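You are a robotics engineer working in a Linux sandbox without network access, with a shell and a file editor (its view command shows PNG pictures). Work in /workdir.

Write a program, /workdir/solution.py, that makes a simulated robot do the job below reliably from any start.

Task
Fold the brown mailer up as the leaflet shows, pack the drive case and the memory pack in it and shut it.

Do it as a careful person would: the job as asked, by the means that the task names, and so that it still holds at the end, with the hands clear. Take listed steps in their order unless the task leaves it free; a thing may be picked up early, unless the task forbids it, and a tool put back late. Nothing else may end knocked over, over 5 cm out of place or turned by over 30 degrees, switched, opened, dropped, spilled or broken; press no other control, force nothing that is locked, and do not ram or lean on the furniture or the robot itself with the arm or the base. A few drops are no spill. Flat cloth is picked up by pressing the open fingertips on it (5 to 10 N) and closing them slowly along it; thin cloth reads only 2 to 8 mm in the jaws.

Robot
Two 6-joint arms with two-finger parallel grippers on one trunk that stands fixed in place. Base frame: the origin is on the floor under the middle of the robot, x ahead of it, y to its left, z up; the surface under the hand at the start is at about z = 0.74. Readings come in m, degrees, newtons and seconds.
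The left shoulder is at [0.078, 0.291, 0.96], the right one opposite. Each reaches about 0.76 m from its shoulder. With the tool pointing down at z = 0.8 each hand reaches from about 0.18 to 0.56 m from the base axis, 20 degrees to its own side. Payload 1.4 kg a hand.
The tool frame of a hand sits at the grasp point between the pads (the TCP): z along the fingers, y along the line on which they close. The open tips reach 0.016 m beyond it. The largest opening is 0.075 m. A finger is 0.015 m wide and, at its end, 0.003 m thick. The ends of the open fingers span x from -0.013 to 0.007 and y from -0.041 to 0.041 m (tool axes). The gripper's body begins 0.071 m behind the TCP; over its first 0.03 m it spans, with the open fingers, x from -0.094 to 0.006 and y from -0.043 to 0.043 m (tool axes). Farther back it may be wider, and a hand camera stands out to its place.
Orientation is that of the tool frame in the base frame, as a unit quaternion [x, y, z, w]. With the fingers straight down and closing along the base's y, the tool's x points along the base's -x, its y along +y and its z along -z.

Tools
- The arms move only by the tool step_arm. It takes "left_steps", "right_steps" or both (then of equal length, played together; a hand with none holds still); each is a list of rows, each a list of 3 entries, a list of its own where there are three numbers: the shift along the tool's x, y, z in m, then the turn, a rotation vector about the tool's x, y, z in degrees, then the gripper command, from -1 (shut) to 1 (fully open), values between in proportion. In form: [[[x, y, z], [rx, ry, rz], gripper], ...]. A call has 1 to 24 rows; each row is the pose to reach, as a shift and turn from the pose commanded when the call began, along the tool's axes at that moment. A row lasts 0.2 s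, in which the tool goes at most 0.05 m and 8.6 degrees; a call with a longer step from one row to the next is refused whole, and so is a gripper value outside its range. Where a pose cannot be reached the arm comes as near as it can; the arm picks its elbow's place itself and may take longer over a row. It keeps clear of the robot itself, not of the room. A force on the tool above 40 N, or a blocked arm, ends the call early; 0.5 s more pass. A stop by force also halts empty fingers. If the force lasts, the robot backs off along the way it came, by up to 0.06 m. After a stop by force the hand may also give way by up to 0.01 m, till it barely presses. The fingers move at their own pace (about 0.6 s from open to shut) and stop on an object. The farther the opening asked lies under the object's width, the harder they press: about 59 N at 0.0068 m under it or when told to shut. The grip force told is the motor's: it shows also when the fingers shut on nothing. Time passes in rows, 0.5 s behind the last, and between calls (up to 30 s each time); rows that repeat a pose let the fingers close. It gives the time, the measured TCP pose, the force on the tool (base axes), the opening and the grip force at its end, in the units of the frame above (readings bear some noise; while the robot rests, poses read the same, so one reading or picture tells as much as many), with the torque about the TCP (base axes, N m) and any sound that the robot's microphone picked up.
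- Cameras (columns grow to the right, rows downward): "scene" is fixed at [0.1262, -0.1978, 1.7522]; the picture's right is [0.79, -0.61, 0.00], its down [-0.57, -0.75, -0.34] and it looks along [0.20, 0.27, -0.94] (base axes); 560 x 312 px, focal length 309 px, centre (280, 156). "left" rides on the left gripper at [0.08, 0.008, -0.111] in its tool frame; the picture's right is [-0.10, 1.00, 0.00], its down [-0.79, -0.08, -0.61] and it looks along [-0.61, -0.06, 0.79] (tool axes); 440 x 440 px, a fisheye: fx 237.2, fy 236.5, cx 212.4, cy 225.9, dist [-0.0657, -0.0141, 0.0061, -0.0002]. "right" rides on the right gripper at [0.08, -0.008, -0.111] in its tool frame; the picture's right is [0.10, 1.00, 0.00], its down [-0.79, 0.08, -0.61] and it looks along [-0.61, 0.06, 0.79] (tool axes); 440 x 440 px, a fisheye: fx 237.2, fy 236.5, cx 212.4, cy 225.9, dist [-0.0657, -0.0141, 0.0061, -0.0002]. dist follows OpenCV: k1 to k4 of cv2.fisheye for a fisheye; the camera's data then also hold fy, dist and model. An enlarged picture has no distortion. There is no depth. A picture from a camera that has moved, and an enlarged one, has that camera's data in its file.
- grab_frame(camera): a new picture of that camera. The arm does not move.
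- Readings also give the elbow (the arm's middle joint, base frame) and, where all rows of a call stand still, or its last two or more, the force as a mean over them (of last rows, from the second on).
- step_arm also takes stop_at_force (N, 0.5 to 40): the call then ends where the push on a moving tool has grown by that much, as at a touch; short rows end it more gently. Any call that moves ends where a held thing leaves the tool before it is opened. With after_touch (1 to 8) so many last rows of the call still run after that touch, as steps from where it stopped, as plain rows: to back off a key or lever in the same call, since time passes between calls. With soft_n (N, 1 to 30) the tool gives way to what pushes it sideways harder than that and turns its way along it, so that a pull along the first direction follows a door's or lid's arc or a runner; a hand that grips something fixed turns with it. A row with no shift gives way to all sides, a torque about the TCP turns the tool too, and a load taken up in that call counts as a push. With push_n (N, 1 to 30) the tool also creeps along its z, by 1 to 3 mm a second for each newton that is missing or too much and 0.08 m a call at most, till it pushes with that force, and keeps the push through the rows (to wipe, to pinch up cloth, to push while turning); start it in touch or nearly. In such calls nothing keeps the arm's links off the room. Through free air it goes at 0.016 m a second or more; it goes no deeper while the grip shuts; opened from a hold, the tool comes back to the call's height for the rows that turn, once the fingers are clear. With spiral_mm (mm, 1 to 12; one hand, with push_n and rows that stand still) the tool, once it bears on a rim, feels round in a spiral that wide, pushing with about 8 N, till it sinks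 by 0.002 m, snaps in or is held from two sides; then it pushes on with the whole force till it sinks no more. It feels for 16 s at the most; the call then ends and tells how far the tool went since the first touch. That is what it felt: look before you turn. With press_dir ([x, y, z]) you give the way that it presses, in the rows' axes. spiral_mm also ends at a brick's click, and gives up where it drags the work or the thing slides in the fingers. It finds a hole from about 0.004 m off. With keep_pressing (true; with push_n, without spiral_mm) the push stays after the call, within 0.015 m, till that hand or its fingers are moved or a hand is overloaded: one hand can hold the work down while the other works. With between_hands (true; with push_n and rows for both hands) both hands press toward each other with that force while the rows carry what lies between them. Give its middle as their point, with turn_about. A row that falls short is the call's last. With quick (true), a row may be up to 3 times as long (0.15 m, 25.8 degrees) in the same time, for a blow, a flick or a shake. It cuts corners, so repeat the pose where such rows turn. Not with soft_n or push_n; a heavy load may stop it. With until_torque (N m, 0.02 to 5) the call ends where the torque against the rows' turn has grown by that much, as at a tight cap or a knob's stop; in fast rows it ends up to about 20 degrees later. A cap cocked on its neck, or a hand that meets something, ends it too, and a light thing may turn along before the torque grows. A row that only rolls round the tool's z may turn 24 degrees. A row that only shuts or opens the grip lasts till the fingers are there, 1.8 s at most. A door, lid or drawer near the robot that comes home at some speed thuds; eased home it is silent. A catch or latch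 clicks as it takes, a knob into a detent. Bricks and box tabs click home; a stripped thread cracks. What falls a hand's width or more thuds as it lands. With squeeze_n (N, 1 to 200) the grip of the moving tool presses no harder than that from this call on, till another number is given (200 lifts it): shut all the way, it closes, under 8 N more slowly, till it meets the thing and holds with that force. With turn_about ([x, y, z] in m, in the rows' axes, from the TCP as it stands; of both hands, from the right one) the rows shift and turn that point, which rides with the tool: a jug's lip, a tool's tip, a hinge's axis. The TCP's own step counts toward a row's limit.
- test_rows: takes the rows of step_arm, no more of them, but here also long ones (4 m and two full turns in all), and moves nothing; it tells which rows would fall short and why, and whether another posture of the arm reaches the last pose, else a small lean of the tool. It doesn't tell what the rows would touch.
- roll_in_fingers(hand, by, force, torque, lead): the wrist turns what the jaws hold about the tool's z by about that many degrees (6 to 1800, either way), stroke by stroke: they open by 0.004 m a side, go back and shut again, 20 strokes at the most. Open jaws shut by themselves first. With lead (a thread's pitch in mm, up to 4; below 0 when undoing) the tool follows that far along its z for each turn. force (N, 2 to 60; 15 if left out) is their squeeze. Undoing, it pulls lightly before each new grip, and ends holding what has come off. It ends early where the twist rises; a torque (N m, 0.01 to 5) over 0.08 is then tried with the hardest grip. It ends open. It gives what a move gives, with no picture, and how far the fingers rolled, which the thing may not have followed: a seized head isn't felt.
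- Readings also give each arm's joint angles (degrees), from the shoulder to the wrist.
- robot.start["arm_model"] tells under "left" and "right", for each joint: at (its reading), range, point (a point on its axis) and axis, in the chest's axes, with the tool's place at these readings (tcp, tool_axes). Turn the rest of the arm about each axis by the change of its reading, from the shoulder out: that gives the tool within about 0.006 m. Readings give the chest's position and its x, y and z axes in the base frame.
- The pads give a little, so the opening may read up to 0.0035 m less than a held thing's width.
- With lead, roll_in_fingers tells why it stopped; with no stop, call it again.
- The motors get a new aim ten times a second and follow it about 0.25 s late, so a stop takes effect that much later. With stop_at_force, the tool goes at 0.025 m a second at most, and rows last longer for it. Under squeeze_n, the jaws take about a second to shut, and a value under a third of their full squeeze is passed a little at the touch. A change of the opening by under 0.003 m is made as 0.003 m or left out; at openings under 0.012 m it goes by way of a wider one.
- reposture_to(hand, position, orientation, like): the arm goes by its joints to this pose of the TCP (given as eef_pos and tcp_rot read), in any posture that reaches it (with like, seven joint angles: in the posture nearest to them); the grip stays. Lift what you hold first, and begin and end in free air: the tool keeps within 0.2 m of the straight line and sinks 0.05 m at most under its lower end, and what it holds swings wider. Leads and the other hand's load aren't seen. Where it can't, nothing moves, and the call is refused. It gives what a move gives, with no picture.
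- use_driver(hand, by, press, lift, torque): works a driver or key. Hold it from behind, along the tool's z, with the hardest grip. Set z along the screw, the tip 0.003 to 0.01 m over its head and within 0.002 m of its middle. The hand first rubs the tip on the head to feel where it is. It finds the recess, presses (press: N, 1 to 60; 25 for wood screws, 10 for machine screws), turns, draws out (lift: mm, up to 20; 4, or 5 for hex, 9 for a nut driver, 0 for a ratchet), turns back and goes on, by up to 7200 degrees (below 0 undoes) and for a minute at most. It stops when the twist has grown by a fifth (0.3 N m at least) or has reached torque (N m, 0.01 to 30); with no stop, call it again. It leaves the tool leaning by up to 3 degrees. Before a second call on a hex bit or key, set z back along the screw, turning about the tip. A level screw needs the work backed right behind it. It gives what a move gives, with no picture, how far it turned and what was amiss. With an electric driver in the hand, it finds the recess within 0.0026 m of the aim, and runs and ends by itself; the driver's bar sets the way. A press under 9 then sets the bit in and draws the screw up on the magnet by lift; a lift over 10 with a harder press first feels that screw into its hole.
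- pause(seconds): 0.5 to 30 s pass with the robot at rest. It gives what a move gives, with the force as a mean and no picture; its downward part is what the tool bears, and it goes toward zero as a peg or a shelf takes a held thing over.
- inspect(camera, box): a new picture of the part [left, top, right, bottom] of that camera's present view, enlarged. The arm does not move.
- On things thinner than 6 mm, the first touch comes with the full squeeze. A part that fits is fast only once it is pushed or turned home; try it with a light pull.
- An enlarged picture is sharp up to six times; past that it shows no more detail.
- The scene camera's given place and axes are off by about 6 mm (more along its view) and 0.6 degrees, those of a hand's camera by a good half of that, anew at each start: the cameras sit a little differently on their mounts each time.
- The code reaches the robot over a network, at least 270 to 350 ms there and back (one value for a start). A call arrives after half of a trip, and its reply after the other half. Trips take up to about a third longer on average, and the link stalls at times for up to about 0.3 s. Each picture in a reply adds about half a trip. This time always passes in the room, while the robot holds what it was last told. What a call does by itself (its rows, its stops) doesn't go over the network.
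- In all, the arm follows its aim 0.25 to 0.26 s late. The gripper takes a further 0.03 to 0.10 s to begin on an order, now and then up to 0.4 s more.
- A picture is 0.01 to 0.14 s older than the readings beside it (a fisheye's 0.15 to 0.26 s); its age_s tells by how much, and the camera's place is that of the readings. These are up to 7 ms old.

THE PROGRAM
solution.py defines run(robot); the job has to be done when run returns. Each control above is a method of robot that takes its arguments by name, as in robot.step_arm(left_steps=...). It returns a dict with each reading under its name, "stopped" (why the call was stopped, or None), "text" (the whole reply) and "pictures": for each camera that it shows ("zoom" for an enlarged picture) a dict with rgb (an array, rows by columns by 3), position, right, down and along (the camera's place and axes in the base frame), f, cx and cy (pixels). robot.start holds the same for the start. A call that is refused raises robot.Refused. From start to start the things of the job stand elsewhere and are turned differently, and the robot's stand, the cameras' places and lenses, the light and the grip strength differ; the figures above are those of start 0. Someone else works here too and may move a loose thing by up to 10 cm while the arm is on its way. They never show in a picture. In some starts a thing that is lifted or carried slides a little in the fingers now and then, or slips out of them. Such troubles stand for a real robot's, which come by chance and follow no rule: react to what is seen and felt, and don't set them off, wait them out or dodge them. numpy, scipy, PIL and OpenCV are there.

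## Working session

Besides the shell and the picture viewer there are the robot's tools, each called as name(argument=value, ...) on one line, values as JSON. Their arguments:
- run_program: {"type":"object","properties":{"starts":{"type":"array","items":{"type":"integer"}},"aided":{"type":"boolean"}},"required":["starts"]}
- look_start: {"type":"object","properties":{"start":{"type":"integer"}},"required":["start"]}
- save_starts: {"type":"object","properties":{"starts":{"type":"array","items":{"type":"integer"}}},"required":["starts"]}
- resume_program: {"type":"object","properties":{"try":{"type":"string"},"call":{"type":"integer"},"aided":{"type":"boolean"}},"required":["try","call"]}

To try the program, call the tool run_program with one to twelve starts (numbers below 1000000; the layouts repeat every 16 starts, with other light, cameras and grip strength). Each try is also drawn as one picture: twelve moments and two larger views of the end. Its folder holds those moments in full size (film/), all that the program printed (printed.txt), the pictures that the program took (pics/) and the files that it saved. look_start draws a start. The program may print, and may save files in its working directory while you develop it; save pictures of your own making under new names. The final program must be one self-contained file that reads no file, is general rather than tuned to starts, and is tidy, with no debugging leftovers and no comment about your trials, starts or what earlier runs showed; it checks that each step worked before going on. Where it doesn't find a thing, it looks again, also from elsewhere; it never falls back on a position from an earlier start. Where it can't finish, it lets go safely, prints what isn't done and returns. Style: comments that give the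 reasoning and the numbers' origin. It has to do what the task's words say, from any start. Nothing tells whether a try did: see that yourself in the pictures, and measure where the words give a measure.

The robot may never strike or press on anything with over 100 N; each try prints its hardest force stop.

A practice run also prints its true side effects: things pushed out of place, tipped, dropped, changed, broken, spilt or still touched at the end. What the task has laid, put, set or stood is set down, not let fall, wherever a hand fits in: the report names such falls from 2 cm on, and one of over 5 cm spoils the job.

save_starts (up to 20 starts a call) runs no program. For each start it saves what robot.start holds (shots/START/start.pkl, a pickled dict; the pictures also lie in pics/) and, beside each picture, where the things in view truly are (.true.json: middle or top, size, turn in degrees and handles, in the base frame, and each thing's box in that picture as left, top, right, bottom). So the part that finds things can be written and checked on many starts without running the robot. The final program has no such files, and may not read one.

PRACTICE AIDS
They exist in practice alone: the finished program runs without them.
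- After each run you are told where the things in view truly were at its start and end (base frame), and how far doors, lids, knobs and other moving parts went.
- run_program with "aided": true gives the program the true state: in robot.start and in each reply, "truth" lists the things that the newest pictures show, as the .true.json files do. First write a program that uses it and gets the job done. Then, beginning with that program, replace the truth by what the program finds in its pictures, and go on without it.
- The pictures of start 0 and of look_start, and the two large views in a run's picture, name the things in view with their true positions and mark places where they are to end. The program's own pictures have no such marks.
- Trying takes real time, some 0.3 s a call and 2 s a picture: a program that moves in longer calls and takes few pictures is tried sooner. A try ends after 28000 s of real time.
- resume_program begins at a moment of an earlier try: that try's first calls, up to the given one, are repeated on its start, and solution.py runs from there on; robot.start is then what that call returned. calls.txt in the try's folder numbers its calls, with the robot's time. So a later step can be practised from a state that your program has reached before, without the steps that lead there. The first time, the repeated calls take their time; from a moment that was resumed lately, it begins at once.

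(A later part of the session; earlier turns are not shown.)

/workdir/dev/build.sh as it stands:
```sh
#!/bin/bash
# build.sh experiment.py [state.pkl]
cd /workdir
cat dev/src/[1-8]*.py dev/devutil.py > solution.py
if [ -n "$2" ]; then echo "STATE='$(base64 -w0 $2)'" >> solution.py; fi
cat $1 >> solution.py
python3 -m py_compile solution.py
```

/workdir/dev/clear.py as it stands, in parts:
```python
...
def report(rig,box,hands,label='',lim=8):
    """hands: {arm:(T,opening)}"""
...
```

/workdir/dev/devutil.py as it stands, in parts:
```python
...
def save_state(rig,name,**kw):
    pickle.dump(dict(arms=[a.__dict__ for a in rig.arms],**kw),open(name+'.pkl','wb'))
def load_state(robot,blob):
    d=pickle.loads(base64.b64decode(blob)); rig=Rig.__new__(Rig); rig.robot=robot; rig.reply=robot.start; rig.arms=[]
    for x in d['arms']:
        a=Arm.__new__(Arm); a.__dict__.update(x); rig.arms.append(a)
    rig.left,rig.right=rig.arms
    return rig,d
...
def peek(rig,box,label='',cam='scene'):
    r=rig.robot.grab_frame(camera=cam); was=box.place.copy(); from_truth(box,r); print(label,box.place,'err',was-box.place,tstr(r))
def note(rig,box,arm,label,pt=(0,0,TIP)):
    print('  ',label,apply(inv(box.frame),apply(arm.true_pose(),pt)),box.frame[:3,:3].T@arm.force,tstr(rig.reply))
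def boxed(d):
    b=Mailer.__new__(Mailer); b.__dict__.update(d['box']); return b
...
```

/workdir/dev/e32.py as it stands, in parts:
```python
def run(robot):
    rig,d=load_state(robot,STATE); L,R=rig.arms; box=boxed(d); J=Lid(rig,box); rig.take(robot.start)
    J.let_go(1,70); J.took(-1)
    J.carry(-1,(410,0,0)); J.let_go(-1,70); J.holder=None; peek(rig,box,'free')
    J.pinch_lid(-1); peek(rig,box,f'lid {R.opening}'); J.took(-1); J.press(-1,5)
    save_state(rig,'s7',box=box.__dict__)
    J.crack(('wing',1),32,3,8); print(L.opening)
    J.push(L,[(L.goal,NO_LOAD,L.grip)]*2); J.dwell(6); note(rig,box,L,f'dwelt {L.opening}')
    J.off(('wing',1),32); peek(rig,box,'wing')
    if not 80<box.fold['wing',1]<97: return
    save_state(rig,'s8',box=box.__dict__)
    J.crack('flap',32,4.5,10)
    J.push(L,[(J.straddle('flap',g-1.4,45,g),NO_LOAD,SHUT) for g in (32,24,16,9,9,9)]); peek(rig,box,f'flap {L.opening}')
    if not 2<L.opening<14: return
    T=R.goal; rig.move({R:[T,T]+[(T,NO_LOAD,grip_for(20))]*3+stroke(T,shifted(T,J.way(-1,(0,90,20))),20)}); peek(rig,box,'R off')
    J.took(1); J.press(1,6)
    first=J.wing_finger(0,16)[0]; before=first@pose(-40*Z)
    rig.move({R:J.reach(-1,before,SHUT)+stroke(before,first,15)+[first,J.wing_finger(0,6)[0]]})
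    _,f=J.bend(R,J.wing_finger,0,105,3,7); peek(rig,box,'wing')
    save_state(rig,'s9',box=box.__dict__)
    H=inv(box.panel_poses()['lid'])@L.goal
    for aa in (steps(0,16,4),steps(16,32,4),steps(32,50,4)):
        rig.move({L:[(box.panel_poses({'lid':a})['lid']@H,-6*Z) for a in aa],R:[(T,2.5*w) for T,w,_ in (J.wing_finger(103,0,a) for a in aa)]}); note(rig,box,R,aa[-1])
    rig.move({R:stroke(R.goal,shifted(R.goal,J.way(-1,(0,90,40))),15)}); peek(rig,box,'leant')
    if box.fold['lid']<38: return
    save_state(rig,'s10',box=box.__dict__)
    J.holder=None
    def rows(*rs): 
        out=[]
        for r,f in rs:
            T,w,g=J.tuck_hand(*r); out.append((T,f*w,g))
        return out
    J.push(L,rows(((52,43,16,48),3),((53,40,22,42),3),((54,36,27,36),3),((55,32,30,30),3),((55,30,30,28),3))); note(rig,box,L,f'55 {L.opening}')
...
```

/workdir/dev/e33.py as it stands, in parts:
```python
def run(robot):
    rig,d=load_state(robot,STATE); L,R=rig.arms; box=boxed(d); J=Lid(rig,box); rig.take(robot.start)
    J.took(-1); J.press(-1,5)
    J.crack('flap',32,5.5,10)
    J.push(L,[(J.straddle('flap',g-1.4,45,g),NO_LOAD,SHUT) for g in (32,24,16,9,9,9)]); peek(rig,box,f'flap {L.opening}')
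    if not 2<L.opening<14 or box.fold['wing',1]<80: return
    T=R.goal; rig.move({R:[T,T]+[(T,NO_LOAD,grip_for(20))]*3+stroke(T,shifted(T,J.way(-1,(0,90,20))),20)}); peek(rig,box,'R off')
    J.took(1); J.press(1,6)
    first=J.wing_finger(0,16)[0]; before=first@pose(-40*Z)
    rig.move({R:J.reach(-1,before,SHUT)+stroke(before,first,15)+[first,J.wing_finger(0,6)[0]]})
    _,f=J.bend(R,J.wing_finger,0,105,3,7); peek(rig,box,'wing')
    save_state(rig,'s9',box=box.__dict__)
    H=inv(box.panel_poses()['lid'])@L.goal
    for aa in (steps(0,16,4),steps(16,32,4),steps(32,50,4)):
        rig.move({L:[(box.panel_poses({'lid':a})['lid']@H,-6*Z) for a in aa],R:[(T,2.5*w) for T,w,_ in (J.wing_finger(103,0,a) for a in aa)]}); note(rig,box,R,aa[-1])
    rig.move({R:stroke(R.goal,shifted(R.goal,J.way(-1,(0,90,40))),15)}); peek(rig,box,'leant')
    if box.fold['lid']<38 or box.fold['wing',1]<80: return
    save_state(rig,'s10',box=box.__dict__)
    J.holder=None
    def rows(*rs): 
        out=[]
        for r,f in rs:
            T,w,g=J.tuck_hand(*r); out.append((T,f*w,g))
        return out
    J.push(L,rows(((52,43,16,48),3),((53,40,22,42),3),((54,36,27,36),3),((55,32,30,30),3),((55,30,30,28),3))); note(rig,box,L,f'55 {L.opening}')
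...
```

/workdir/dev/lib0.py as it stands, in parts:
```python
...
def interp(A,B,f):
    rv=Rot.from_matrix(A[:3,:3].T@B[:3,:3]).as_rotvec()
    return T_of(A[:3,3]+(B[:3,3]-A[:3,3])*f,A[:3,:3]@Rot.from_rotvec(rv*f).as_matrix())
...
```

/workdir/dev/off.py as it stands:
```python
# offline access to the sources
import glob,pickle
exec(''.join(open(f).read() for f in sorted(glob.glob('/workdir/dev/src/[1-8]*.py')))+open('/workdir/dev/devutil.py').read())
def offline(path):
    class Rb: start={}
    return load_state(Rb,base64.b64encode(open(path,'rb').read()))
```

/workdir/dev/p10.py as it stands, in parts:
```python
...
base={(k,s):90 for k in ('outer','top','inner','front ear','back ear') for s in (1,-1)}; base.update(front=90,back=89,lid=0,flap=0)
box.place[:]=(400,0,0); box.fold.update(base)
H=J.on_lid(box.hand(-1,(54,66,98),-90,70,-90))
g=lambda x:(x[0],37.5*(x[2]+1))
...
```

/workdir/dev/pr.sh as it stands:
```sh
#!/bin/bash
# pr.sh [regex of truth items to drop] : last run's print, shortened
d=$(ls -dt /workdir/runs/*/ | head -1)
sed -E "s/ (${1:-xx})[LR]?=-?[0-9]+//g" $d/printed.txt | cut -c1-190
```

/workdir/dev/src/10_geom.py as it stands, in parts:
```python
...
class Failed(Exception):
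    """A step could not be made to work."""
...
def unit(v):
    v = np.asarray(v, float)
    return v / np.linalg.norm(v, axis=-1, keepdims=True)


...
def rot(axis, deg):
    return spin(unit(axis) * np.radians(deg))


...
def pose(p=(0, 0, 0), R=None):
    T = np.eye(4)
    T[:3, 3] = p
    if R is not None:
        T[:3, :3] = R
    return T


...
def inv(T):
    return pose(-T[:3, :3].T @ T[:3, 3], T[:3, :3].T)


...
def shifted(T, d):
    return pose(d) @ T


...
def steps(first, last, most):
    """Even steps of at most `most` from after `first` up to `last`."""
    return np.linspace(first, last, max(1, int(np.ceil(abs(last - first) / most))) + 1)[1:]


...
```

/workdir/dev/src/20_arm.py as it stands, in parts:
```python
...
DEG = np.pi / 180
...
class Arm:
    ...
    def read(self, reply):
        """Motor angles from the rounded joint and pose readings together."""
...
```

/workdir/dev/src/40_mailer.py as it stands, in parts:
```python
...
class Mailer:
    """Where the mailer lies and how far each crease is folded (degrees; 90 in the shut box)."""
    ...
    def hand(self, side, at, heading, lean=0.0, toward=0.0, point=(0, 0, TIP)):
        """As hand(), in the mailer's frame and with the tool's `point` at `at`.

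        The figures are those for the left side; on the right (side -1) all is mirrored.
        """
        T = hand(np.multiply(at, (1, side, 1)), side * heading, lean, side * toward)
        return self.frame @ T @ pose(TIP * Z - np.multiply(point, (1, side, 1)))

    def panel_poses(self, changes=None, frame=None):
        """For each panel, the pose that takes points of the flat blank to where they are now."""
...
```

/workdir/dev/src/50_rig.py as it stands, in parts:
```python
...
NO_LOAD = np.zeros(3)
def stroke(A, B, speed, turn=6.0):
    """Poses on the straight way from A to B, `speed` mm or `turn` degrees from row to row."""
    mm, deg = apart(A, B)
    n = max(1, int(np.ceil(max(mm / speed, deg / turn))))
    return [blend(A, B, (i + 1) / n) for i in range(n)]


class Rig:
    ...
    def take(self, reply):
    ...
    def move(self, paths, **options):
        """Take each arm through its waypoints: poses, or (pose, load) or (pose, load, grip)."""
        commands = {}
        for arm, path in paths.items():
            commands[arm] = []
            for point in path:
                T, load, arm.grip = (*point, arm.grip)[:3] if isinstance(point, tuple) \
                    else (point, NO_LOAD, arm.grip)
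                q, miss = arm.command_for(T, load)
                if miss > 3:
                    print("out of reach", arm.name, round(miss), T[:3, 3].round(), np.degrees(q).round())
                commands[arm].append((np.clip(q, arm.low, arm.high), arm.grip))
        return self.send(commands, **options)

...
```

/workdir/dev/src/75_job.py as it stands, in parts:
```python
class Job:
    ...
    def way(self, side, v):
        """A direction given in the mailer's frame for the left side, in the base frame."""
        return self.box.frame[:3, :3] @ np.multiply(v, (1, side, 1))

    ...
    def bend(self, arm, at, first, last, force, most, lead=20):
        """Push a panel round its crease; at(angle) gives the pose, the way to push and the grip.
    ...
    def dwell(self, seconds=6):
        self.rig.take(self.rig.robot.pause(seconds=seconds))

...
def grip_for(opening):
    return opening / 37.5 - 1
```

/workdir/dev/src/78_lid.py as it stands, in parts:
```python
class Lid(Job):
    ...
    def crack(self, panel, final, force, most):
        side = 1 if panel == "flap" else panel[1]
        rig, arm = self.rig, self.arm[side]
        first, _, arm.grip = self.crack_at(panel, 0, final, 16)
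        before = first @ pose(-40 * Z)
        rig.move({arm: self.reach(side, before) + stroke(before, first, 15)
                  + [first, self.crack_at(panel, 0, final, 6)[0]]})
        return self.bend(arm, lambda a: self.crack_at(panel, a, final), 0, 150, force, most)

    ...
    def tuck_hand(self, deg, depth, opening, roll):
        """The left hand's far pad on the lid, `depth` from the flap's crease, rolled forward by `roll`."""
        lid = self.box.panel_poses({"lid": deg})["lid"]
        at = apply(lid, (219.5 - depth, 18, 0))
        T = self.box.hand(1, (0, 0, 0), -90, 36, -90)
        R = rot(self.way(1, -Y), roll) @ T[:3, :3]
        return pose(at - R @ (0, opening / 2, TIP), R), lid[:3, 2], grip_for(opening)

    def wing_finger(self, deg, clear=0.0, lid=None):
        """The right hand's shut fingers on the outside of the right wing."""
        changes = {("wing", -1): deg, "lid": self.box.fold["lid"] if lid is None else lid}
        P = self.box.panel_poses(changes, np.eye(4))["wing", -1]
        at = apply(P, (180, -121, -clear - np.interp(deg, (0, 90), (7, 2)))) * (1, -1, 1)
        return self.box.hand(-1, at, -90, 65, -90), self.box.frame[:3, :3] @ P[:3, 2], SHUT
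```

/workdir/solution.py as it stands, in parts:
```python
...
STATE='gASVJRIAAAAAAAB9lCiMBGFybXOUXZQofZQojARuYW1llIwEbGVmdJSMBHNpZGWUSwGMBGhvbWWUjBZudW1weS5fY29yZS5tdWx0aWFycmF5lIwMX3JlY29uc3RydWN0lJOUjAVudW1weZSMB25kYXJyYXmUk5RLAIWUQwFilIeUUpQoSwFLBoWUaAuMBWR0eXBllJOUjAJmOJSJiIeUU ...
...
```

resume_program(try="057_start3", call=205, aided=true)

```text
start 3: the program ran to its end; ended at 509 s after 14 calls; force stops 2, the hardest at 47 N; side effects: mailer lid is still touched; mailer right dust is still touched; mailer flap is still touched; picture: runs/058_start3/film.png
truly, at the start (base frame, m): brown mailer middle [0.383, -0.011, 0.741], turned -83.0 degrees; drive case middle [0.408, 0.301, 0.748], turned -161.0 degrees; brown mailer inside top [0.387, -0.011, 0.743], turned -83.0 degrees; memory pack middle [0.384, -0.375, 0.748], turned -52.0 degrees; brown mailer right inner wall middle [0.408, -0.201, 0.741], turned to 0.0 degrees (shut 90.0, open 0.0); brown mailer right wall top middle [0.404, -0.168, 0.741], turned to 0.0 degrees (shut 90.0, open 0.0); brown mailer right front ear middle [0.316, -0.135, 0.741], turned to -0.0 degrees (shut 90.0, open 0.0); brown mailer right outer wall middle [0.4, -0.134, 0.741], turned to -0.0 degrees (shut 90.0, open 0.0); brown mailer left front ear middle [0.286, 0.091, 0.741], turned to -0.0 degrees (shut 90.0, open 0.0); brown mailer right back ear middle [0.481, -0.113, 0.741], turned to 0.0 degrees (shut 90.0, open 0.0); brown mailer left outer wall middle [0.367, 0.112, 0.741], turned to -0.0 degrees (shut 90.0, open 0.0); brown mailer left wall top middle [0.363, 0.145, 0.741], turned to 0.0 degrees (shut 90.0, open 0.0); brown mailer left inner wall middle [0.358, 0.178, 0.741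], turned to 0.0 degrees (shut 90.0, open 0.0); brown mailer front wall middle [0.3, -0.022, 0.741], turned to 0.0 degrees (shut 90.0, open 0.0); brown mailer back wall middle [0.467, 0.0, 0.741], turned to -0.0 degrees (shut 90.0, open 0.0); brown mailer left back ear middle [0.451, 0.112, 0.741], turned to 0.0 degrees (shut 90.0, open 0.0)
truly, at the end (base frame, m): brown mailer middle [0.399, 0.007, 0.742], turned -86.0 degrees; drive case middle [0.408, 0.301, 0.748], turned -161.0 degrees; brown mailer inside top [0.403, 0.008, 0.743], turned -86.0 degrees; memory pack middle [0.384, -0.375, 0.748], turned -52.0 degrees; brown mailer right lid wing middle [0.458, -0.094, 0.855], turned to 1.3 degrees (shut 90.0, open 0.0); brown mailer tuck flap middle [0.442, 0.01, 0.932], turned to 19.8 degrees (shut 90.0, open 0.0); brown mailer lid middle [0.452, 0.011, 0.855], turned to -0.1 degrees (shut 90.0, open 0.0); brown mailer right wall top middle [0.405, -0.083, 0.803], turned to 81.1 degrees (shut 90.0, open 0.0); brown mailer right inner wall middle [0.404, -0.079, 0.774], turned to 98.2 degrees (shut 90.0, open 0.0); brown mailer left lid wing middle [0.424, 0.093, 0.855], turned to 85.8 degrees (shut 90.0, open 0.0); brown mailer right outer wall middle [0.405, -0.086, 0.772], turned to 89.6 degrees (shut 90.0, open 0.0); brown mailer back wall middle [0.453, 0.011, 0.772], turned to 90.7 degrees (shut 90.0, open 0.0); brown mailer left wall top middle [0.394, 0.097, 0.803], turned to 81.3 degrees (shut 90.0, open 0.0); brown mailer front wall middle [0.345, 0.004, 0.772], turned to 90.5 degrees (shut 90.0, open 0.0); brown mailer left inner wall middle [0.394, 0.094, 0.774], turned to 98.0 degrees (shut 90.0, open 0.0); brown mailer left outer wall middle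 [0.393, 0.101, 0.772], turned to 89.6 degrees (shut 90.0, open 0.0)
truly, parts that move: brown mailer right inner wall turns from 90 (shut) to 0 (open) degrees: 0 at the start, 0 to 99.6 on the way, 98.2 at the end; brown mailer right wall top turns from 90 (shut) to 0 (open) degrees: 0 at the start, 0 to 81.1 on the way, 81.1 at the end; brown mailer right front ear turns from 90 (shut) to 0 (open) degrees: -0 at the start, -0 to 89.5 on the way, 89.5 at the end; brown mailer right outer wall turns from 90 (shut) to 0 (open) degrees: -0 at the start, -0 to 89.7 on the way, 89.6 at the end; brown mailer left front ear turns from 90 (shut) to 0 (open) degrees: -0 at the start, -0 to 89.9 on the way, 89.5 at the end; brown mailer right back ear turns from 90 (shut) to 0 (open) degrees: 0 at the start, 0 to 0 on the way, 0 at the end; brown mailer left outer wall turns from 90 (shut) to 0 (open) degrees: -0 at the start, -0 to 90.4 on the way, 89.6 at the end; brown mailer left wall top turns from 90 (shut) to 0 (open) degrees: 0 at the start, 0 to 81.4 on the way, 81.3 at the end
      way left 8 -inf [-70 150 220]
out of reach left 33 [516.  51. 993.] [ 22.  63.   7.  87.  56. -62.]
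out of reach left 22 [515.  43. 982.] [ 23.  64.  10.  87.  56. -62.]
out of reach left 9 [515.  36. 971.] [ 24.  65.  10.  87.  57. -61.]
out of reach left 35 [505.  28. 960.] [ 25.  73.   3.  87.  57. -59.]
out of reach left 79 [494.  28. 961.] [ 27.  79.   3.  94.  55. -57.]
out of reach left 111 [489.  28. 961.] [ 27.  82.   3.  94.  55. -57.]
out of reach left 533 [484.  28. 960.] [ 27. 119.   4.  92.  56. -57.]
stopped: stopped in row 8 (left hand): the force on the tool passed its limit at 47 N (the readings are from after the stop); the commanded pose is now the measured one
   20 58 F5.5 [95.  11.3  9.9] [ 0.7 -0.2  0.2] [404 4 744 y1 t1] back=91 lid=-3 flap=1 outerL=90 topL=81 innerL=98 wingL=86 feR=90 outerR=90 topR=81 innerR=98
   78 45 F1.0 [ 73.5  12.6 191.5] [7.7 0.4 4.5] [400 8 744 y3 t1] front=90 lid=-0 flap=21 wingR=2
   78 48 F2.2 [ 69.5  13.2 190.5] [6.  0.5 4.9] [400 8 743 y4 t1] flap=22
   78 51 F3.4 [ 68.9  13.8 189.3] [3.  0.3 3.7] [400 8 743 y4 t1] 
   78 49 F4.6 [ 68.   14.1 189.1] [ 8.1 -0.4  6.4] [400 8 743 y4 t1] 
   78 51 F5.8 [ 68.7  14.2 188.7] [3.4 0.5 4.8] [400 8 743 y4 t1] 
   78 53 F7.0 [ 69.4  15.8 184.8] [ 6.3 -1.1  7.1] [399 7 741 y4 t0] 
   78 54 F8.2 [ 68.5  15.8 183.8] [ 8.5 -1.9  7.5] [399 7 741 y4 t0] 
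   78 55 F9.4 [ 68.3  17.  183.8] [ 5.9 -0.7  8. ] [399 7 741 y4 t0] 
   78 57 F10.0 [ 68.1  15.8 182.8] [4.7 0.3 8.3] [399 7 741 y4 t0] 
stopped: stopped in row 3 (left hand): the force on the tool passed its limit at 40 N (the readings are from after the stop); the commanded pose is now the measured one
flap 0.0 [388.9   8.8   4. ] err [ 1.  -1.5 -1.2] [399 7 742 y4 t0] flap=20
```

```bash
cd /workdir && for x in 360 380; do sed "s/(400,0,0)/($x,0,0)/" dev/p10.py > /tmp/t2.py; echo "box.fold['lid']=0;box.fold['flap']=0;report(rig,box,{L:(J.crack_at('flap',0,32,16)[0]@pose(-25*Z),56)},'flap before')" >> /tmp/t2.py; python3 /tmp/t2.py | grep -E "^(flap (0|b)|lid [56]|wingL 150)"; done
```

```text
wingL 150 | R q=[12, 30, 119, 0, 23, -57] tip(lid:0) fing(lid:0,wingR:0) | L q=[18, 27, 123, -12, 26, -45] tip(lid:0,wingL:0) fing(lid:0,flap:0,wingL:0) | hands 98 links 216
flap 0 | R q=[12, 30, 119, 0, 23, -57] tip(lid:0) fing(lid:0,wingR:0) | L q=[28, 35, 64, 60, 57, -55] tip(flap:1) fing(flap:0) | hands 109 links 178
lid 52 | L q=[51, 18, 150, -51, 97, -59] tip(lid:0,flap:0) fing(lid:0,flap:0)
lid 55 | L q=[47, 8, 138, -13, 82, -48] tip(lid:0,flap:0) fing(lid:2,flap:2)
lid 66 | L q=[49, 9, 144, -23, 86, -48] tip(lid:0,flap:0) fing(lid:2,flap:2)
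lid 68 | L q=[40, 15, 122, 15, 62, -43] tip(lid:0) fing(lid:4)
flap before | L q=[25, 39, 53, 68, 57, -58]
wingL 150 | R q=[11, 34, 113, 4, 23, -58] tip(lid:0) fing(lid:0,wingR:0) | L q=[17, 30, 117, -8, 25, -47] tip(lid:0,wingL:0) fing(lid:0,flap:0,wingL:0) | hands 98 links 216
flap 0 | R q=[11, 34, 113, 4, 23, -58] tip(lid:0) fing(lid:0,wingR:0) | L q=[27, 41, 55, 64, 57, -57] tip(flap:1) fing(flap:0) | hands 109 links 177
lid 52 | L q=[48, 19, 147, -50, 94, -61] tip(lid:0,flap:0) fing(lid:0,flap:0)
lid 55 | L q=[44, 11, 135, -12, 80, -50] tip(lid:0,flap:0) fing(lid:2,flap:2)
lid 66 | L q=[46, 12, 141, -22, 84, -51] tip(lid:0,flap:0) fing(lid:2,flap:2)
lid 68 | L q=[38, 18, 118, 17, 61, -45] tip(lid:0) fing(lid:4)
flap before | L q=[24, 46, 41, 74, 56, -60]
```

```bash
cd /workdir && python3 - <<'E'
p='/workdir/dev/src/50_rig.py'; s=open(p).read()
s=s.replace("""        commands = {}
        for arm, path in paths.items():
            commands[arm] = []""","""        commands, before = {}, {arm: dict(vars(arm)) for arm in paths}
        for arm, path in paths.items():
            commands[arm] = []""")
s=s.replace("""                if miss > 3:
                    print("out of reach", arm.name, round(miss), T[:3, 3].round(), np.degrees(q).round())
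""","""                if miss > 5:
                    for other, state in before.items():
                        vars(other).update(state)
                    raise Failed(f"the {arm.name} hand does not reach {T[:3, 3].round()}")
""")
open(p,'w').write(s)
p='/workdir/dev/src/78_lid.py'; s=open(p).read()
s=s.replace("before = first @ pose(-40 * Z)","before = first @ pose(-25 * Z)")
open(p,'w').write(s)
p='/workdir/dev/e32.py'; t=open(p).read()
t=t.replace("(410,0,0)","(368,0,0)").replace("J.crack('flap',32,4.5,10)","J.crack('flap',32,5.5,10)").replace("if box.fold['lid']<38: return","if box.fold['lid']<38 or box.fold['wing',1]<80: return").replace("if not 2<L.opening<14: return","if not 2<L.opening<14 or box.fold['wing',1]<80: return")
open(p,'w').write(t)
E
dev/build.sh dev/e32.py runs/054_start3/s6.pkl
```

```text
(no output)
```

resume_program(try="054_start3", call=184, aided=true)

```text
start 3: the program ran to its end; ended at 574 s after 68 calls; force stops 0; side effects: none; picture: runs/059_start3/film.png
truly, at the start (base frame, m): brown mailer middle [0.383, -0.011, 0.741], turned -83.0 degrees; drive case middle [0.408, 0.301, 0.748], turned -161.0 degrees; brown mailer inside top [0.387, -0.011, 0.743], turned -83.0 degrees; memory pack middle [0.384, -0.375, 0.748], turned -52.0 degrees; brown mailer right inner wall middle [0.408, -0.201, 0.741], turned to 0.0 degrees (shut 90.0, open 0.0); brown mailer right wall top middle [0.404, -0.168, 0.741], turned to 0.0 degrees (shut 90.0, open 0.0); brown mailer right front ear middle [0.316, -0.135, 0.741], turned to -0.0 degrees (shut 90.0, open 0.0); brown mailer right outer wall middle [0.4, -0.134, 0.741], turned to -0.0 degrees (shut 90.0, open 0.0); brown mailer left front ear middle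 [0.286, 0.091, 0.741], turned to -0.0 degrees (shut 90.0, open 0.0); brown mailer right back ear middle [0.481, -0.113, 0.741], turned to 0.0 degrees (shut 90.0, open 0.0); brown mailer left outer wall middle [0.367, 0.112, 0.741], turned to -0.0 degrees (shut 90.0, open 0.0); brown mailer left wall top middle [0.363, 0.145, 0.741], turned to 0.0 degrees (shut 90.0, open 0.0); brown mailer left inner wall middle [0.358, 0.178, 0.741], turned to 0.0 degrees (shut 90.0, open 0.0); brown mailer front wall middle [0.3, -0.022, 0.741], turned to 0.0 degrees (shut 90.0, open 0.0); brown mailer back wall middle [0.467, 0.0, 0.741], turned to -0.0 degrees (shut 90.0, open 0.0); brown mailer left back ear middle [0.451, 0.112, 0.741], turned to 0.0 degrees (shut 90.0, open 0.0)
truly, at the end (base frame, m): brown mailer middle [0.325, 0.013, 0.741], turned -91.0 degrees; drive case middle [0.408, 0.301, 0.748], turned -161.0 degrees; brown mailer inside top [0.329, 0.013, 0.743], turned -91.0 degrees; memory pack middle [0.384, -0.375, 0.748], turned -52.0 degrees; brown mailer tuck flap middle [0.314, 0.013, 0.882], turned to 103.5 degrees (shut 90.0, open 0.0); brown mailer lid middle [0.357, 0.013, 0.851], turned to 22.7 degrees (shut 90.0, open 0.0); brown mailer left wall top middle [0.325, 0.103, 0.803], turned to 81.2 degrees (shut 90.0, open 0.0); brown mailer right lid wing middle [0.335, -0.072, 0.842], turned to 82.0 degrees (shut 90.0, open 0.0); brown mailer right wall top middle [0.324, -0.077, 0.803], turned to 80.8 degrees (shut 90.0, open 0.0); brown mailer back wall middle [0.378, 0.012, 0.772], turned to 90.9 degrees (shut 90.0, open 0.0); brown mailer left inner wall middle [0.325, 0.099, 0.774], turned to 98.0 degrees (shut 90.0, open 0.0); brown mailer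 front wall middle [0.271, 0.013, 0.772], turned to 90.5 degrees (shut 90.0, open 0.0); brown mailer left outer wall middle [0.326, 0.106, 0.772], turned to 89.6 degrees (shut 90.0, open 0.0); brown mailer right outer wall middle [0.324, -0.081, 0.772], turned to 89.6 degrees (shut 90.0, open 0.0); brown mailer left front ear middle [0.296, 0.103, 0.77], turned to 89.5 degrees (shut 90.0, open 0.0); brown mailer right inner wall middle [0.324, -0.073, 0.774], turned to 98.4 degrees (shut 90.0, open 0.0)
truly, parts that move: brown mailer right inner wall turns from 90 (shut) to 0 (open) degrees: 0 at the start, 0 to 99.6 on the way, 98.4 at the end; brown mailer right wall top turns from 90 (shut) to 0 (open) degrees: 0 at the start, 0 to 80.9 on the way, 80.8 at the end; brown mailer right front ear turns from 90 (shut) to 0 (open) degrees: -0 at the start, -0 to 89.5 on the way, 89.5 at the end; brown mailer right outer wall turns from 90 (shut) to 0 (open) degrees: -0 at the start, -0 to 89.7 on the way, 89.6 at the end; brown mailer left front ear turns from 90 (shut) to 0 (open) degrees: -0 at the start, -0 to 89.9 on the way, 89.5 at the end; brown mailer right back ear turns from 90 (shut) to 0 (open) degrees: 0 at the start, 0 to 0 on the way, 0 at the end; brown mailer left outer wall turns from 90 (shut) to 0 (open) degrees: -0 at the start, -0 to 90.4 on the way, 89.6 at the end; brown mailer left wall top turns from 90 (shut) to 0 (open) degrees: 0 at the start, 0 to 81.4 on the way, 81.2 at the end
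 154 F3.6 [ 42.   20.2 115.4] [0.5 0.4 2.9] [385 1 741 y-3 t0] lid=-2 flap=149
flap 9.1 [370.9   4.1  -2.2] err [-0.3 -2.4 -0.9] [381 3 742 y-2 t0] flap=172
R off [371.9   4.5  -2.9] err [-1.  -0.4  0.7] [382 3 742 y-3 t0] 
   20 30 F3.0 [  40.9 -120.2  124.9] [ 3.5 -0.6 -1.5] [382 3 741 y-3 t0] wingR=23
   50 38 F1.2 [  38.4 -114.2  127.1] [ 3.6 -2.6 -0.8] [381 3 742 y-3 t0] wingR=30
   58 55 F2.4 [  28.4 -107.1  127.4] [ 2.9 -3.3 -1.4] [381 4 741 y-3 t0] wingR=49
   75 77 F2.9 [ 20.5 -94.2 128.3] [ 1.4 -1.5  0.2] [381 4 742 y-3 t0] wingR=73
   97 103 F2.6 [ 13.7 -76.4 129. ] [ 0.5 -1.7  1.2] [381 4 742 y-3 t0] wingR=98
wing [370.7   5.1  -3.1] err [ 2.2 -3.5 -0.1] [381 4 742 y-3 t0] 
   16.0 [ -2.4 -73.6 116.2] [ 2.4 -1.9 -0.8] [381 3 742 y-3 t0] back=91 lid=14 wingR=109
   32.0 [-14.7 -73.1  98.2] [ 0.7 -2.1  1. ] [381 3 741 y-3 t0] lid=30 wingR=110
   50.0 [-22.1 -73.2  76.8] [ 0.3 -2.6  0.9] [384 4 741 y-3 t0] lid=49
leant [374.1   5.6  -3.1] err [-3.4 -0.5 -0.1] [384 4 741 y-3 t0] wingR=88
   55 28.299999999999997 [-27.2  18.9  93.6] [-0.2 -2.1  1.3] [349 4 741 y-3 t0] lid=39 flap=154
   66 31.8 [-31.4  17.9  84.7] [0.5 0.4 4.5] [349 4 741 y-3 t0] lid=46 flap=151
   open 70.0 [-52.2  20.5  88. ] [-1.6  1.   2. ] [330 6 741 y-2 t0] lid=32 flap=120 wingR=86
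   77 75 F4.0 [-53.3  20.3  79.2] [2.3 0.5 3.5] [325 8 741 y-2 t0] flap=125
   85 78 F4.7 [-52.8  19.9  76.1] [-1.2  2.4  9.8] [324 8 742 y-2 t0] lid=33 flap=126
   88 78 F5.9 [-51.   19.8  74.8] [-1.8  3.2 15.4] [324 8 743 y-2 t2] lid=37 wingR=87
   88 78 F7.1 [-50.2  19.4  74.1] [-0.5  1.9 13. ] [325 8 744 y-2 t3] lid=38
stopped: stopped in row 1 (left hand): the held thing left the tool; the commanded pose is now the measured one
   88 77 F8.3 [-48.3  18.5  74.4] [-2.2  0.8 16.1] [330 6 742 y-1 t0] lid=35
   88 77 F9.5 [-49.3  19.   73.8] [-1.3  0.1 16.3] [330 6 742 y-1 t0] flap=125
   88 78 F10.7 [-49.5  18.8  73.4] [-1.4  2.2 17.3] [330 6 742 y-1 t0] 
   88 78 F11.9 [-50.   19.3  72.9] [-2.5  1.7 19.1] [330 6 742 y-1 t0] 
   88 78 F12.0 [-48.6  19.4  72.3] [-2.7  2.6 19.6] [330 6 743 y-1 t1] lid=37
   88 78 F12.0 [-48.6  19.2  72.1] [-2.7  1.4 19.6] [331 6 743 y-1 t1] 
   dwelt [-48.3  19.2  71.9] [-3.   1.8 18.5] [331 6 743 y-1 t1] 
stopped: stopped in row 6 (left hand): the held thing left the tool; the commanded pose is now the measured one
free [314.9  14.2  -0.5] err [59.2 -8.6 -2.5] [325 13 741 y-1 t0] lid=23 flap=104 wingR=82
later [314.9  14.2  -0.5] err [0. 0. 0.] [325 13 741 y-1 t0]
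```

```bash
cd /workdir && grep -n "grab_frame" runs/059_start3/calls.txt | tail -5; dev/pr.sh | sed -n 10,22p; cat >> dev/src/78_lid.py <<'E'

    def roof_hand(self, deg, flap, above=0.0):
        """The left fingertips on either side of the roof that lid and flap make, 28 mm from its ridge."""
        half = (180 - flap) / 2
        T, _, grip = self.tuck_hand(deg, 28, 56 * np.sin(half * DEG) + 2, deg - half)
        down = self.way(1, rot(-Y, deg - half) @ -Z)
        return shifted(T, -above * down), unit(down - 2 * Z), grip
E
cat > dev/e34.py <<'E'
def run(robot):
    rig,d=load_state(robot,STATE); L,R=rig.arms; box=boxed(d); J=Lid(rig,box); rig.take(robot.start)
    H=inv(box.panel_poses()['lid'])@L.goal
    lean=lambda a,f:(box.panel_poses({'lid':a})['lid']@H,-f*Z)
    rig.move({L:[lean(a,6) for a in steps(49,58,4)]}); J.dwell(5); note(rig,box,L,'58')
    rig.move({L:[lean(a,np.interp(a,(34,58),(1,6))) for a in steps(58,34,4)]}); note(rig,box,L,'34')
    T=L.goal; sgn=np.sign(T[:3,1]@box.panel_poses({'lid':34})['lid'][:3,2])
    rows=[(T@pose(sgn*(g-9)*0.42*Y),NO_LOAD,grip_for(g)) for g in steps(9,72,5)]
    rig.move({L:rows+rows[-1:]}); note(rig,box,L,'open')
    rig.move({L:stroke(L.goal,L.goal@pose(-75*Z),12)}); peek(rig,box,'off')
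    save_state(rig,'s11',box=box.__dict__)
    a0=box.fold['lid']
    def row(a,fl,f,ab=0):
        T,w,g=J.roof_hand(a,fl,ab); return T,f*w,g
    first=row(a0,103,0,35); L.grip=first[2]
    rig.move({L:stroke(L.goal,first[0],12)+[first]+[row(a0,103,0,h) for h in steps(35,0,7)]+[row(a0,103,2),row(a0,103,3)]}); note(rig,box,L,'on')
    for aa in (steps(a0,44,3),steps(44,54,3),steps(54,68,3)):
        rig.move({L:[row(a,np.interp(a,(42,54,68),(103,122,116)),4) for a in aa]}); note(rig,box,L,f'{aa[-1]} {L.opening}')
    def trow(*r):
        T,w,g=J.tuck_hand(*r); return T,-4*Z,g
    rig.move({L:[trow(68,28,32,r) for r in steps(36,0,6)]+[trow(69,28,g,-(g-32)/3) for g in steps(32,60,4)]}); note(rig,box,L,'rolled')
    J.bend(L,lambda a:J.tuck_hand(a,28,60,-9),69,96,4,12,10)
    J.dwell(8); note(rig,box,L,'dwelt')
    rig.move({L:[(L.goal,-3*Z),L.goal]+stroke(L.goal,shifted(L.goal,70*Z),8)}); peek(rig,box,'free')
    J.dwell(10); peek(rig,box,'later')
E
dev/build.sh dev/e34.py runs/059_start3/s10.pkl
```

```text
219:219 509.8 s grab_frame
227:227 521.1 s grab_frame
232:232 529.4 s grab_frame
250:250 562.3 s grab_frame
252:252 573.8 s grab_frame
   150 149 F2.0 [ 43.2  35.3 107.7] [ 4.4  0.9 -1. ] [386 -1 742 y-3 t0] wingL=149
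29.7
   dwelt 30.4 [ 42.8  34.7 106.6] [ 2.3 -0.4 -0.2] [386 -1 742 y-3 t0] wingL=148
wing [375.7   1.3  -3. ] err [-0.5 -0.2 -0.8] [386 0 742 y-3 t0] wingL=87
   20 17 F5.5 [ 77.6  19.9 200.4] [10.4 -0.6  2.3] [386 -1 742 y-2 t0] lid=1 flap=12
   37 25 F6.0 [ 73.6  19.7 199.8] [ 7.8 -0.7  3.8] [386 -1 742 y-1 t0] flap=16
   45 48 F7.2 [ 59.4  19.8 191.1] [ 8.2 -2.3  4.1] [386 -1 742 y-1 t0] flap=45
   68 72 F6.8 [ 50.7  19.8 178. ] [ 6.8 -1.4  5.7] [386 0 742 y-1 t0] flap=72
   92 95 F6.0 [ 53.1  20.  164.8] [1.6 1.3 4.3] [386 0 742 y-2 t0] flap=97
   115 122 F5.5 [ 47.9  21.2 146.8] [-0.9  0.1  3.5] [386 1 742 y-2 t0] lid=-1 flap=123
   142 145 F4.2 [ 40.5  21.1 124.6] [-0.2 -1.   3.1] [386 1 742 y-3 t0] back=90 flap=145
   150 154 F3.6 [ 42.   20.2 115.4] [0.5 0.4 2.9] [385 1 741 y-3 t0] lid=-2 flap=149
flap 9.1 [370.9   4.1  -2.2] err [-0.3 -2.4 -0.9] [381 3 742 y-2 t0] flap=172
```

resume_program(try="059_start3", call=232, aided=true)

```text
start 3: the program ran to its end; ended at 595 s after 26 calls; force stops 0; side effects: none; picture: runs/060_start3/film.png
truly, at the start (base frame, m): brown mailer middle [0.383, -0.011, 0.741], turned -83.0 degrees; drive case middle [0.408, 0.301, 0.748], turned -161.0 degrees; brown mailer inside top [0.387, -0.011, 0.743], turned -83.0 degrees; memory pack middle [0.384, -0.375, 0.748], turned -52.0 degrees; brown mailer right inner wall middle [0.408, -0.201, 0.741], turned to 0.0 degrees (shut 90.0, open 0.0); brown mailer right wall top middle [0.404, -0.168, 0.741], turned to 0.0 degrees (shut 90.0, open 0.0); brown mailer right front ear middle [0.316, -0.135, 0.741], turned to -0.0 degrees (shut 90.0, open 0.0); brown mailer right outer wall middle [0.4, -0.134, 0.741], turned to -0.0 degrees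 (shut 90.0, open 0.0); brown mailer left front ear middle [0.286, 0.091, 0.741], turned to -0.0 degrees (shut 90.0, open 0.0); brown mailer right back ear middle [0.481, -0.113, 0.741], turned to 0.0 degrees (shut 90.0, open 0.0); brown mailer left outer wall middle [0.367, 0.112, 0.741], turned to -0.0 degrees (shut 90.0, open 0.0); brown mailer left wall top middle [0.363, 0.145, 0.741], turned to 0.0 degrees (shut 90.0, open 0.0); brown mailer left inner wall middle [0.358, 0.178, 0.741], turned to 0.0 degrees (shut 90.0, open 0.0); brown mailer front wall middle [0.3, -0.022, 0.741], turned to 0.0 degrees (shut 90.0, open 0.0); brown mailer back wall middle [0.467, 0.0, 0.741], turned to -0.0 degrees (shut 90.0, open 0.0); brown mailer left back ear middle [0.451, 0.112, 0.741], turned to 0.0 degrees (shut 90.0, open 0.0)
truly, at the end (base frame, m): brown mailer middle [0.379, 0.004, 0.741], turned -92.0 degrees; drive case middle [0.408, 0.301, 0.748], turned -161.0 degrees; brown mailer inside top [0.383, 0.004, 0.743], turned -92.0 degrees; memory pack middle [0.384, -0.375, 0.748], turned -52.0 degrees; brown mailer tuck flap middle [0.33, 0.007, 0.808], turned to 103.3 degrees (shut 90.0, open 0.0); brown mailer lid middle [0.381, 0.004, 0.819], turned to 70.6 degrees (shut 90.0, open 0.0); brown mailer left wall top middle [0.382, 0.095, 0.803], turned to 81.2 degrees (shut 90.0, open 0.0); brown mailer right wall top middle [0.375, -0.086, 0.803], turned to 80.8 degrees (shut 90.0, open 0.0); brown mailer front wall middle [0.324, 0.007, 0.772], turned to 89.5 degrees (shut 90.0, open 0.0); brown mailer right lid wing middle [0.371, -0.078, 0.798], turned to 88.6 degrees (shut 90.0, open 0.0); brown mailer left front ear middle [0.352, 0.096, 0.771], turned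 to 89.5 degrees (shut 90.0, open 0.0); brown mailer left inner wall middle [0.382, 0.091, 0.774], turned to 98.0 degrees (shut 90.0, open 0.0); brown mailer right outer wall middle [0.375, -0.089, 0.772], turned to 89.6 degrees (shut 90.0, open 0.0); brown mailer left outer wall middle [0.383, 0.098, 0.772], turned to 89.6 degrees (shut 90.0, open 0.0); brown mailer right inner wall middle [0.375, -0.082, 0.774], turned to 98.4 degrees (shut 90.0, open 0.0); brown mailer back wall middle [0.432, 0.002, 0.772], turned to 91.2 degrees (shut 90.0, open 0.0)
truly, parts that move: brown mailer right inner wall turns from 90 (shut) to 0 (open) degrees: 0 at the start, 0 to 99.6 on the way, 98.4 at the end; brown mailer right wall top turns from 90 (shut) to 0 (open) degrees: 0 at the start, 0 to 80.9 on the way, 80.8 at the end; brown mailer right front ear turns from 90 (shut) to 0 (open) degrees: -0 at the start, -0 to 89.5 on the way, 89.5 at the end; brown mailer right outer wall turns from 90 (shut) to 0 (open) degrees: -0 at the start, -0 to 89.7 on the way, 89.6 at the end; brown mailer left front ear turns from 90 (shut) to 0 (open) degrees: -0 at the start, -0 to 89.9 on the way, 89.5 at the end; brown mailer right back ear turns from 90 (shut) to 0 (open) degrees: 0 at the start, 0 to 0 on the way, 0 at the end; brown mailer left outer wall turns from 90 (shut) to 0 (open) degrees: -0 at the start, -0 to 90.4 on the way, 89.6 at the end; brown mailer left wall top turns from 90 (shut) to 0 (open) degrees: 0 at the start, 0 to 81.4 on the way, 81.2 at the end
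   58 [ 2.2 18.6 83.6] [ 0.9 -1.   5.5] [384 4 741 y-3 t0] front=90 back=91 lid=58 flap=172 feL=90 outerL=90 topL=81 innerL=98 wingL=88 outerR=90 topR=81 wingR=88
   34 [ 16.9  19.6 102.6] [-2.6  1.3  1. ] [383 3 741 y-3 t0] lid=34 wingL=87 wingR=87
   open [-4.2 17.5 91.7] [ 1.6 -0.3 -0.2] [392 2 741 y-4 t0] flap=104 feR=90
off [379.3   4.6  -3.8] err [-5.1  1.   0.8] [389 3 741 y-4 t0] innerR=98
   on [-12.8  19.8 121.6] [ 0.2 -0.3  0.8] [388 3 741 y-4 t0] lid=40 flap=109
   44.0 35.7 [-23.4  24.  105.5] [ 3.1 -0.5  1.3] [387 5 741 y-4 t0] lid=51 flap=115 wingR=88
   54.0 27.599999999999998 [-28.7  24.9  92.5] [ 2.2 -0.6  2.8] [385 6 741 y-4 t0] lid=60 flap=132 wingL=88
   68.0 31.5 [-34.3  24.8  73.4] [ 0.2 -0.1  3.8] [385 6 741 y-4 t0] lid=74 flap=127
   rolled [-45.9  23.1  86.8] [-1.2 -0.3  1.1] [381 6 741 y-3 t0] flap=104
   79 81 F4.0 [-49.5  22.5  77. ] [1.  0.2 3.5] [380 6 741 y-3 t0] lid=82
   91 89 F3.3 [-49.6  22.4  66.8] [-1.5  1.8  7.8] [380 6 741 y-3 t0] front=90 lid=92 wingR=89
   96 89 F4.0 [-49.2  21.9  66.2] [-2.   3.4 13.3] [380 6 741 y-3 t0] 
   96 89 F5.2 [-49.2  22.3  65.9] [-2.1  3.6 14. ] [380 6 741 y-3 t0] 
   96 89 F6.4 [-49.2  22.8  65.3] [-4.5  3.9 15.7] [380 6 741 y-3 t0] 
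   96 90 F7.6 [-49.1  23.   65.1] [-3.7  3.8 15.9] [380 6 741 y-3 t0] 
   96 89 F8.8 [-49.   23.1  64.9] [-3.8  4.3 18.3] [380 6 741 y-3 t0] 
   96 90 F10.0 [-49.1  23.1  64.5] [-5.1  3.3 17.4] [380 6 741 y-3 t0] 
   96 90 F11.2 [-49.1  23.3  64.2] [-4.6  2.7 18.9] [380 6 741 y-3 t0] 
   96 90 F12.0 [-48.9  24.   64. ] [-4.1  3.4 20.2] [380 6 741 y-3 t0] 
   dwelt [-48.8  24.   64. ] [-3.3  2.3 18.8] [380 6 741 y-3 t0] 
free [368.9   6.   -2.2] err [10.3 -1.4 -1.6] [379 4 741 y-2 t0] lid=71
later [368.9   6.   -2.2] err [0. 0. 0.] [379 4 741 y-2 t0]
```

```bash
cd /workdir
cat >> dev/src/78_lid.py <<'E'

    def flap_pinch(self, lid, flap, lean=55):
        """The left hand on the faces of the flap."""
        flat = Mailer(self.box.place).panel_poses({"back": 90})["flap"]
        T = self.box.hand(1, (54, 25, 167 + 15), -90, lean, -90)
        return self.box.panel_poses({"lid": lid, "flap": flap})["flap"] @ inv(flat) @ T
E
cat > /tmp/t.py <<'E'
exec(open('/workdir/dev/p10.py').read().split('H=J.on_lid')[0]); g=lambda x:(x[0],37.5*(x[2]+1))
box.fold['wing',1]=88
for x in (370,420):
  box.place[0]=x
  for lean in (50,65):
    print(x,lean)
    for w,l,f in ((0,0,69),(103,0,69),(103,25,55),(103,52,35)):
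        box.fold['wing',-1]=w; box.fold['lid']=l; box.fold['flap']=f; report(rig,box,{L:(J.flap_pinch(l,f,lean),3 if w else 36),R:g(J.wing_finger(w))},f' {w} {l} {f}')
  box.fold['lid']=31; box.fold['flap']=69; report(rig,box,{L:g(J.roof_hand(31,69,30))},'roof')
E
python3 /tmp/t.py
```

```text
370 50
 0 0 69 | L q=[38, 14, 153, -66, 76, -75] | R q=[5, 29, 106, 33, 26, -78] fing(wingR:2) | hands 146 links 241
 103 0 69 | L q=[38, 14, 153, -66, 76, -75] tip(flap:0) fing(flap:0) | R q=[13, 19, 122, 11, 28, -61] tip(wingR:0) fing(wingR:4) | hands 105 links 197
 103 25 55 | L q=[46, 28, 163, -87, 85, -80] MISS 35 tip(flap:0) fing(flap:0) | R q=[14, 18, 131, 2, 29, -59] tip(wingR:0) fing(wingR:2) | hands 107 links 198
 103 52 35 | L q=[55, 55, 174, -87, 95, -85] MISS 276 tip(flap:0) fing(flap:0) base:-2 | R q=[14, 23, 136, -9, 29, -58] tip(wingR:0) fing(lid:6,topR:8,wingR:1) | hands 109 links 199
370 65
 0 0 69 | L q=[28, 20, 152, -74, 51, -76] fing(wingL:0) | R q=[5, 29, 106, 33, 26, -78] fing(wingR:2) | hands 147 links 242
 103 0 69 | L q=[28, 20, 152, -74, 51, -76] tip(flap:0) fing(flap:0) | R q=[13, 19, 122, 11, 28, -61] tip(wingR:0) fing(wingR:4) | hands 106 links 202
 103 25 55 | L q=[34, 32, 162, -87, 58, -81] MISS 52 tip(flap:0) fing(flap:0) | R q=[14, 18, 131, 2, 29, -59] tip(wingR:0) fing(wingR:2) | hands 108 links 199
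 103 52 35 | L q=[41, 59, 174, -87, 65, -86] MISS 346 tip(flap:0) fing(flap:0) base:27 | R q=[14, 23, 136, -9, 29, -58] tip(wingR:0) fing(lid:6,topR:8,wingR:1) | hands 110 links 200
roof | L q=[28, 41, 67, 71, 47, -53]
420 50
 0 0 69 | L q=[32, 20, 143, -61, 70, -76] | R q=[4, 39, 89, 41, 26, -79] fing(wingR:2) | hands 146 links 241
 103 0 69 | L q=[32, 20, 143, -61, 70, -76] tip(flap:0) fing(flap:0) | R q=[11, 28, 108, 19, 27, -64] tip(wingR:0) fing(wingR:4) | hands 105 links 197
 103 25 55 | L q=[38, 30, 154, -87, 77, -82] MISS 10 tip(flap:0) fing(flap:0) | R q=[12, 27, 117, 10, 28, -62] tip(wingR:0) fing(wingR:2) | hands 107 links 198
 103 52 35 | L q=[45, 50, 161, -87, 84, -86] MISS 159 tip(flap:0) fing(flap:0) | R q=[12, 30, 122, 1, 28, -61] tip(wingR:0) fing(lid:6,topR:8,wingR:1) | hands 109 links 199
420 65
 0 0 69 | L q=[24, 26, 141, -67, 47, -77] fing(wingL:0) | R q=[4, 39, 89, 41, 26, -79] fing(wingR:2) | hands 147 links 242
 103 0 69 | L q=[24, 26, 141, -67, 47, -77] tip(flap:0) fing(flap:0) | R q=[11, 28, 108, 19, 27, -64] tip(wingR:0) fing(wingR:4) | hands 106 links 202
 103 25 55 | L q=[28, 33, 152, -87, 52, -82] MISS 19 tip(flap:0) fing(flap:0) | R q=[12, 27, 117, 10, 28, -62] tip(wingR:0) fing(wingR:2) | hands 108 links 199
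 103 52 35 | L q=[33, 51, 159, -87, 57, -86] MISS 160 tip(flap:0) fing(flap:0) | R q=[12, 30, 122, 1, 28, -61] tip(wingR:0) fing(lid:6,topR:8,wingR:1) | hands 110 links 200
roof | L q=[26, 57, 37, 87, 47, -57]
```

```bash
cd /workdir && cat > /tmp/t.py <<'E'
exec(open('/workdir/dev/p10.py').read().split('H=J.on_lid')[0]); g=lambda x:(x[0],37.5*(x[2]+1))
box.fold['wing',1]=88
for pl in ((370,0,0),(400,0,-20),(400,-40,-30)):
  box.place[:]=pl
  for lean in (45,):
    print(pl,lean)
    for w,l,f in ((0,0,60),(103,0,60),(103,25,40),(103,50,10),(103,50,25),(103,50,35)):
        box.fold['wing',-1]=w; box.fold['lid']=l; box.fold['flap']=f; report(rig,box,{L:(J.flap_pinch(l,f,lean),3 if w else 44),R:g(J.wing_finger(w))},f' {w} {l} {f}')
E
python3 /tmp/t.py | sed 's/tip([^)]*)//g'
```

```text
(370, 0, 0) 45
 0 0 60 | L q=[39, 7, 147, -45, 80, -69] | R q=[5, 29, 106, 33, 26, -78] fing(wingR:2) | hands 146 links 239
 103 0 60 | L q=[39, 7, 147, -45, 80, -69]  fing(flap:0) | R q=[13, 19, 122, 11, 28, -61]  fing(wingR:4) | hands 106 links 184
 103 25 40 | L q=[47, 7, 158, -60, 89, -70]  fing(flap:0) | R q=[14, 18, 131, 2, 29, -59]  fing(wingR:2) | hands 108 links 193
 103 50 10 | L q=[53, 7, 162, -61, 93, -64]  fing(flap:0) | R q=[14, 22, 136, -8, 29, -58]  fing(lid:6,wingR:1) | hands 111 links 196
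 103 50 25 | L q=[57, 30, 166, -87, 100, -75] MISS 37  fing(flap:0) base:23 | R q=[14, 22, 136, -8, 29, -58]  fing(lid:6,wingR:1) | hands 110 links 197
 103 50 35 | L q=[59, 48, 168, -87, 103, -83] MISS 171  fing(flap:0) base:-2 | R q=[14, 22, 136, -8, 29, -58]  fing(lid:6,wingR:1) | hands 109 links 198
(400, 0, -20) 45
 0 0 60 | L q=[28, 16, 134, -35, 51, -84] | R q=[5, 13, 134, -11, 35, -42] fing(wingR:2) | hands 146 links 239
 103 0 60 | L q=[28, 16, 134, -35, 51, -84]  fing(flap:0) | R q=[16, 10, 141, -25, 44, -29]  fing(wingR:4) | hands 106 links 184
 103 25 40 | L q=[29, 13, 148, -51, 53, -84]  fing(flap:0) | R q=[19, 12, 148, -35, 46, -26]  fing(wingR:2) | hands 108 links 193
 103 50 10 | L q=[30, 11, 155, -52, 53, -82]  fing(flap:0) | R q=[21, 19, 152, -47, 47, -25]  fing(lid:6,wingR:1) | hands 111 links 196
 103 50 25 | L q=[31, 30, 161, -87, 55, -85] MISS 11  fing(flap:0) | R q=[21, 19, 152, -47, 47, -25]  fing(lid:6,wingR:1) | hands 110 links 197
 103 50 35 | L q=[31, 46, 162, -87, 56, -87] MISS 129  fing(flap:0) | R q=[21, 19, 152, -47, 47, -25]  fing(lid:6,wingR:1) | hands 109 links 198
(400, -40, -30) 45
 0 0 60 | L q=[30, 22, 123, -28, 45, -88] | R q=[-1, 4, 147, -19, 38, -37] fing(wingR:2) | hands 146 links 239
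 103 0 60 | L q=[30, 22, 123, -28, 45, -88]  fing(flap:0) | R q=[13, 2, 152, -32, 49, -24]  fing(wingR:4) | hands 106 links 184
 103 25 40 | L q=[30, 18, 138, -44, 45, -88]  fing(flap:0) | R q=[17, 5, 158, -43, 52, -21]  fing(wingR:2) | hands 108 links 193
 103 50 10 | L q=[31, 16, 145, -43, 45, -88]  fing(flap:0) | R q=[19, 15, 161, -57, 54, -19]  fing(lid:6,wingR:1) | hands 111 links 196
 103 50 25 | L q=[31, 30, 152, -80, 45, -88]  fing(flap:0) | R q=[19, 15, 161, -57, 54, -19]  fing(lid:6,wingR:1) | hands 110 links 197
 103 50 35 | L q=[31, 44, 152, -87, 45, -88] MISS 60  fing(flap:0) | R q=[19, 15, 161, -57, 54, -19]  fing(lid:6,wingR:1) | hands 109 links 198
```

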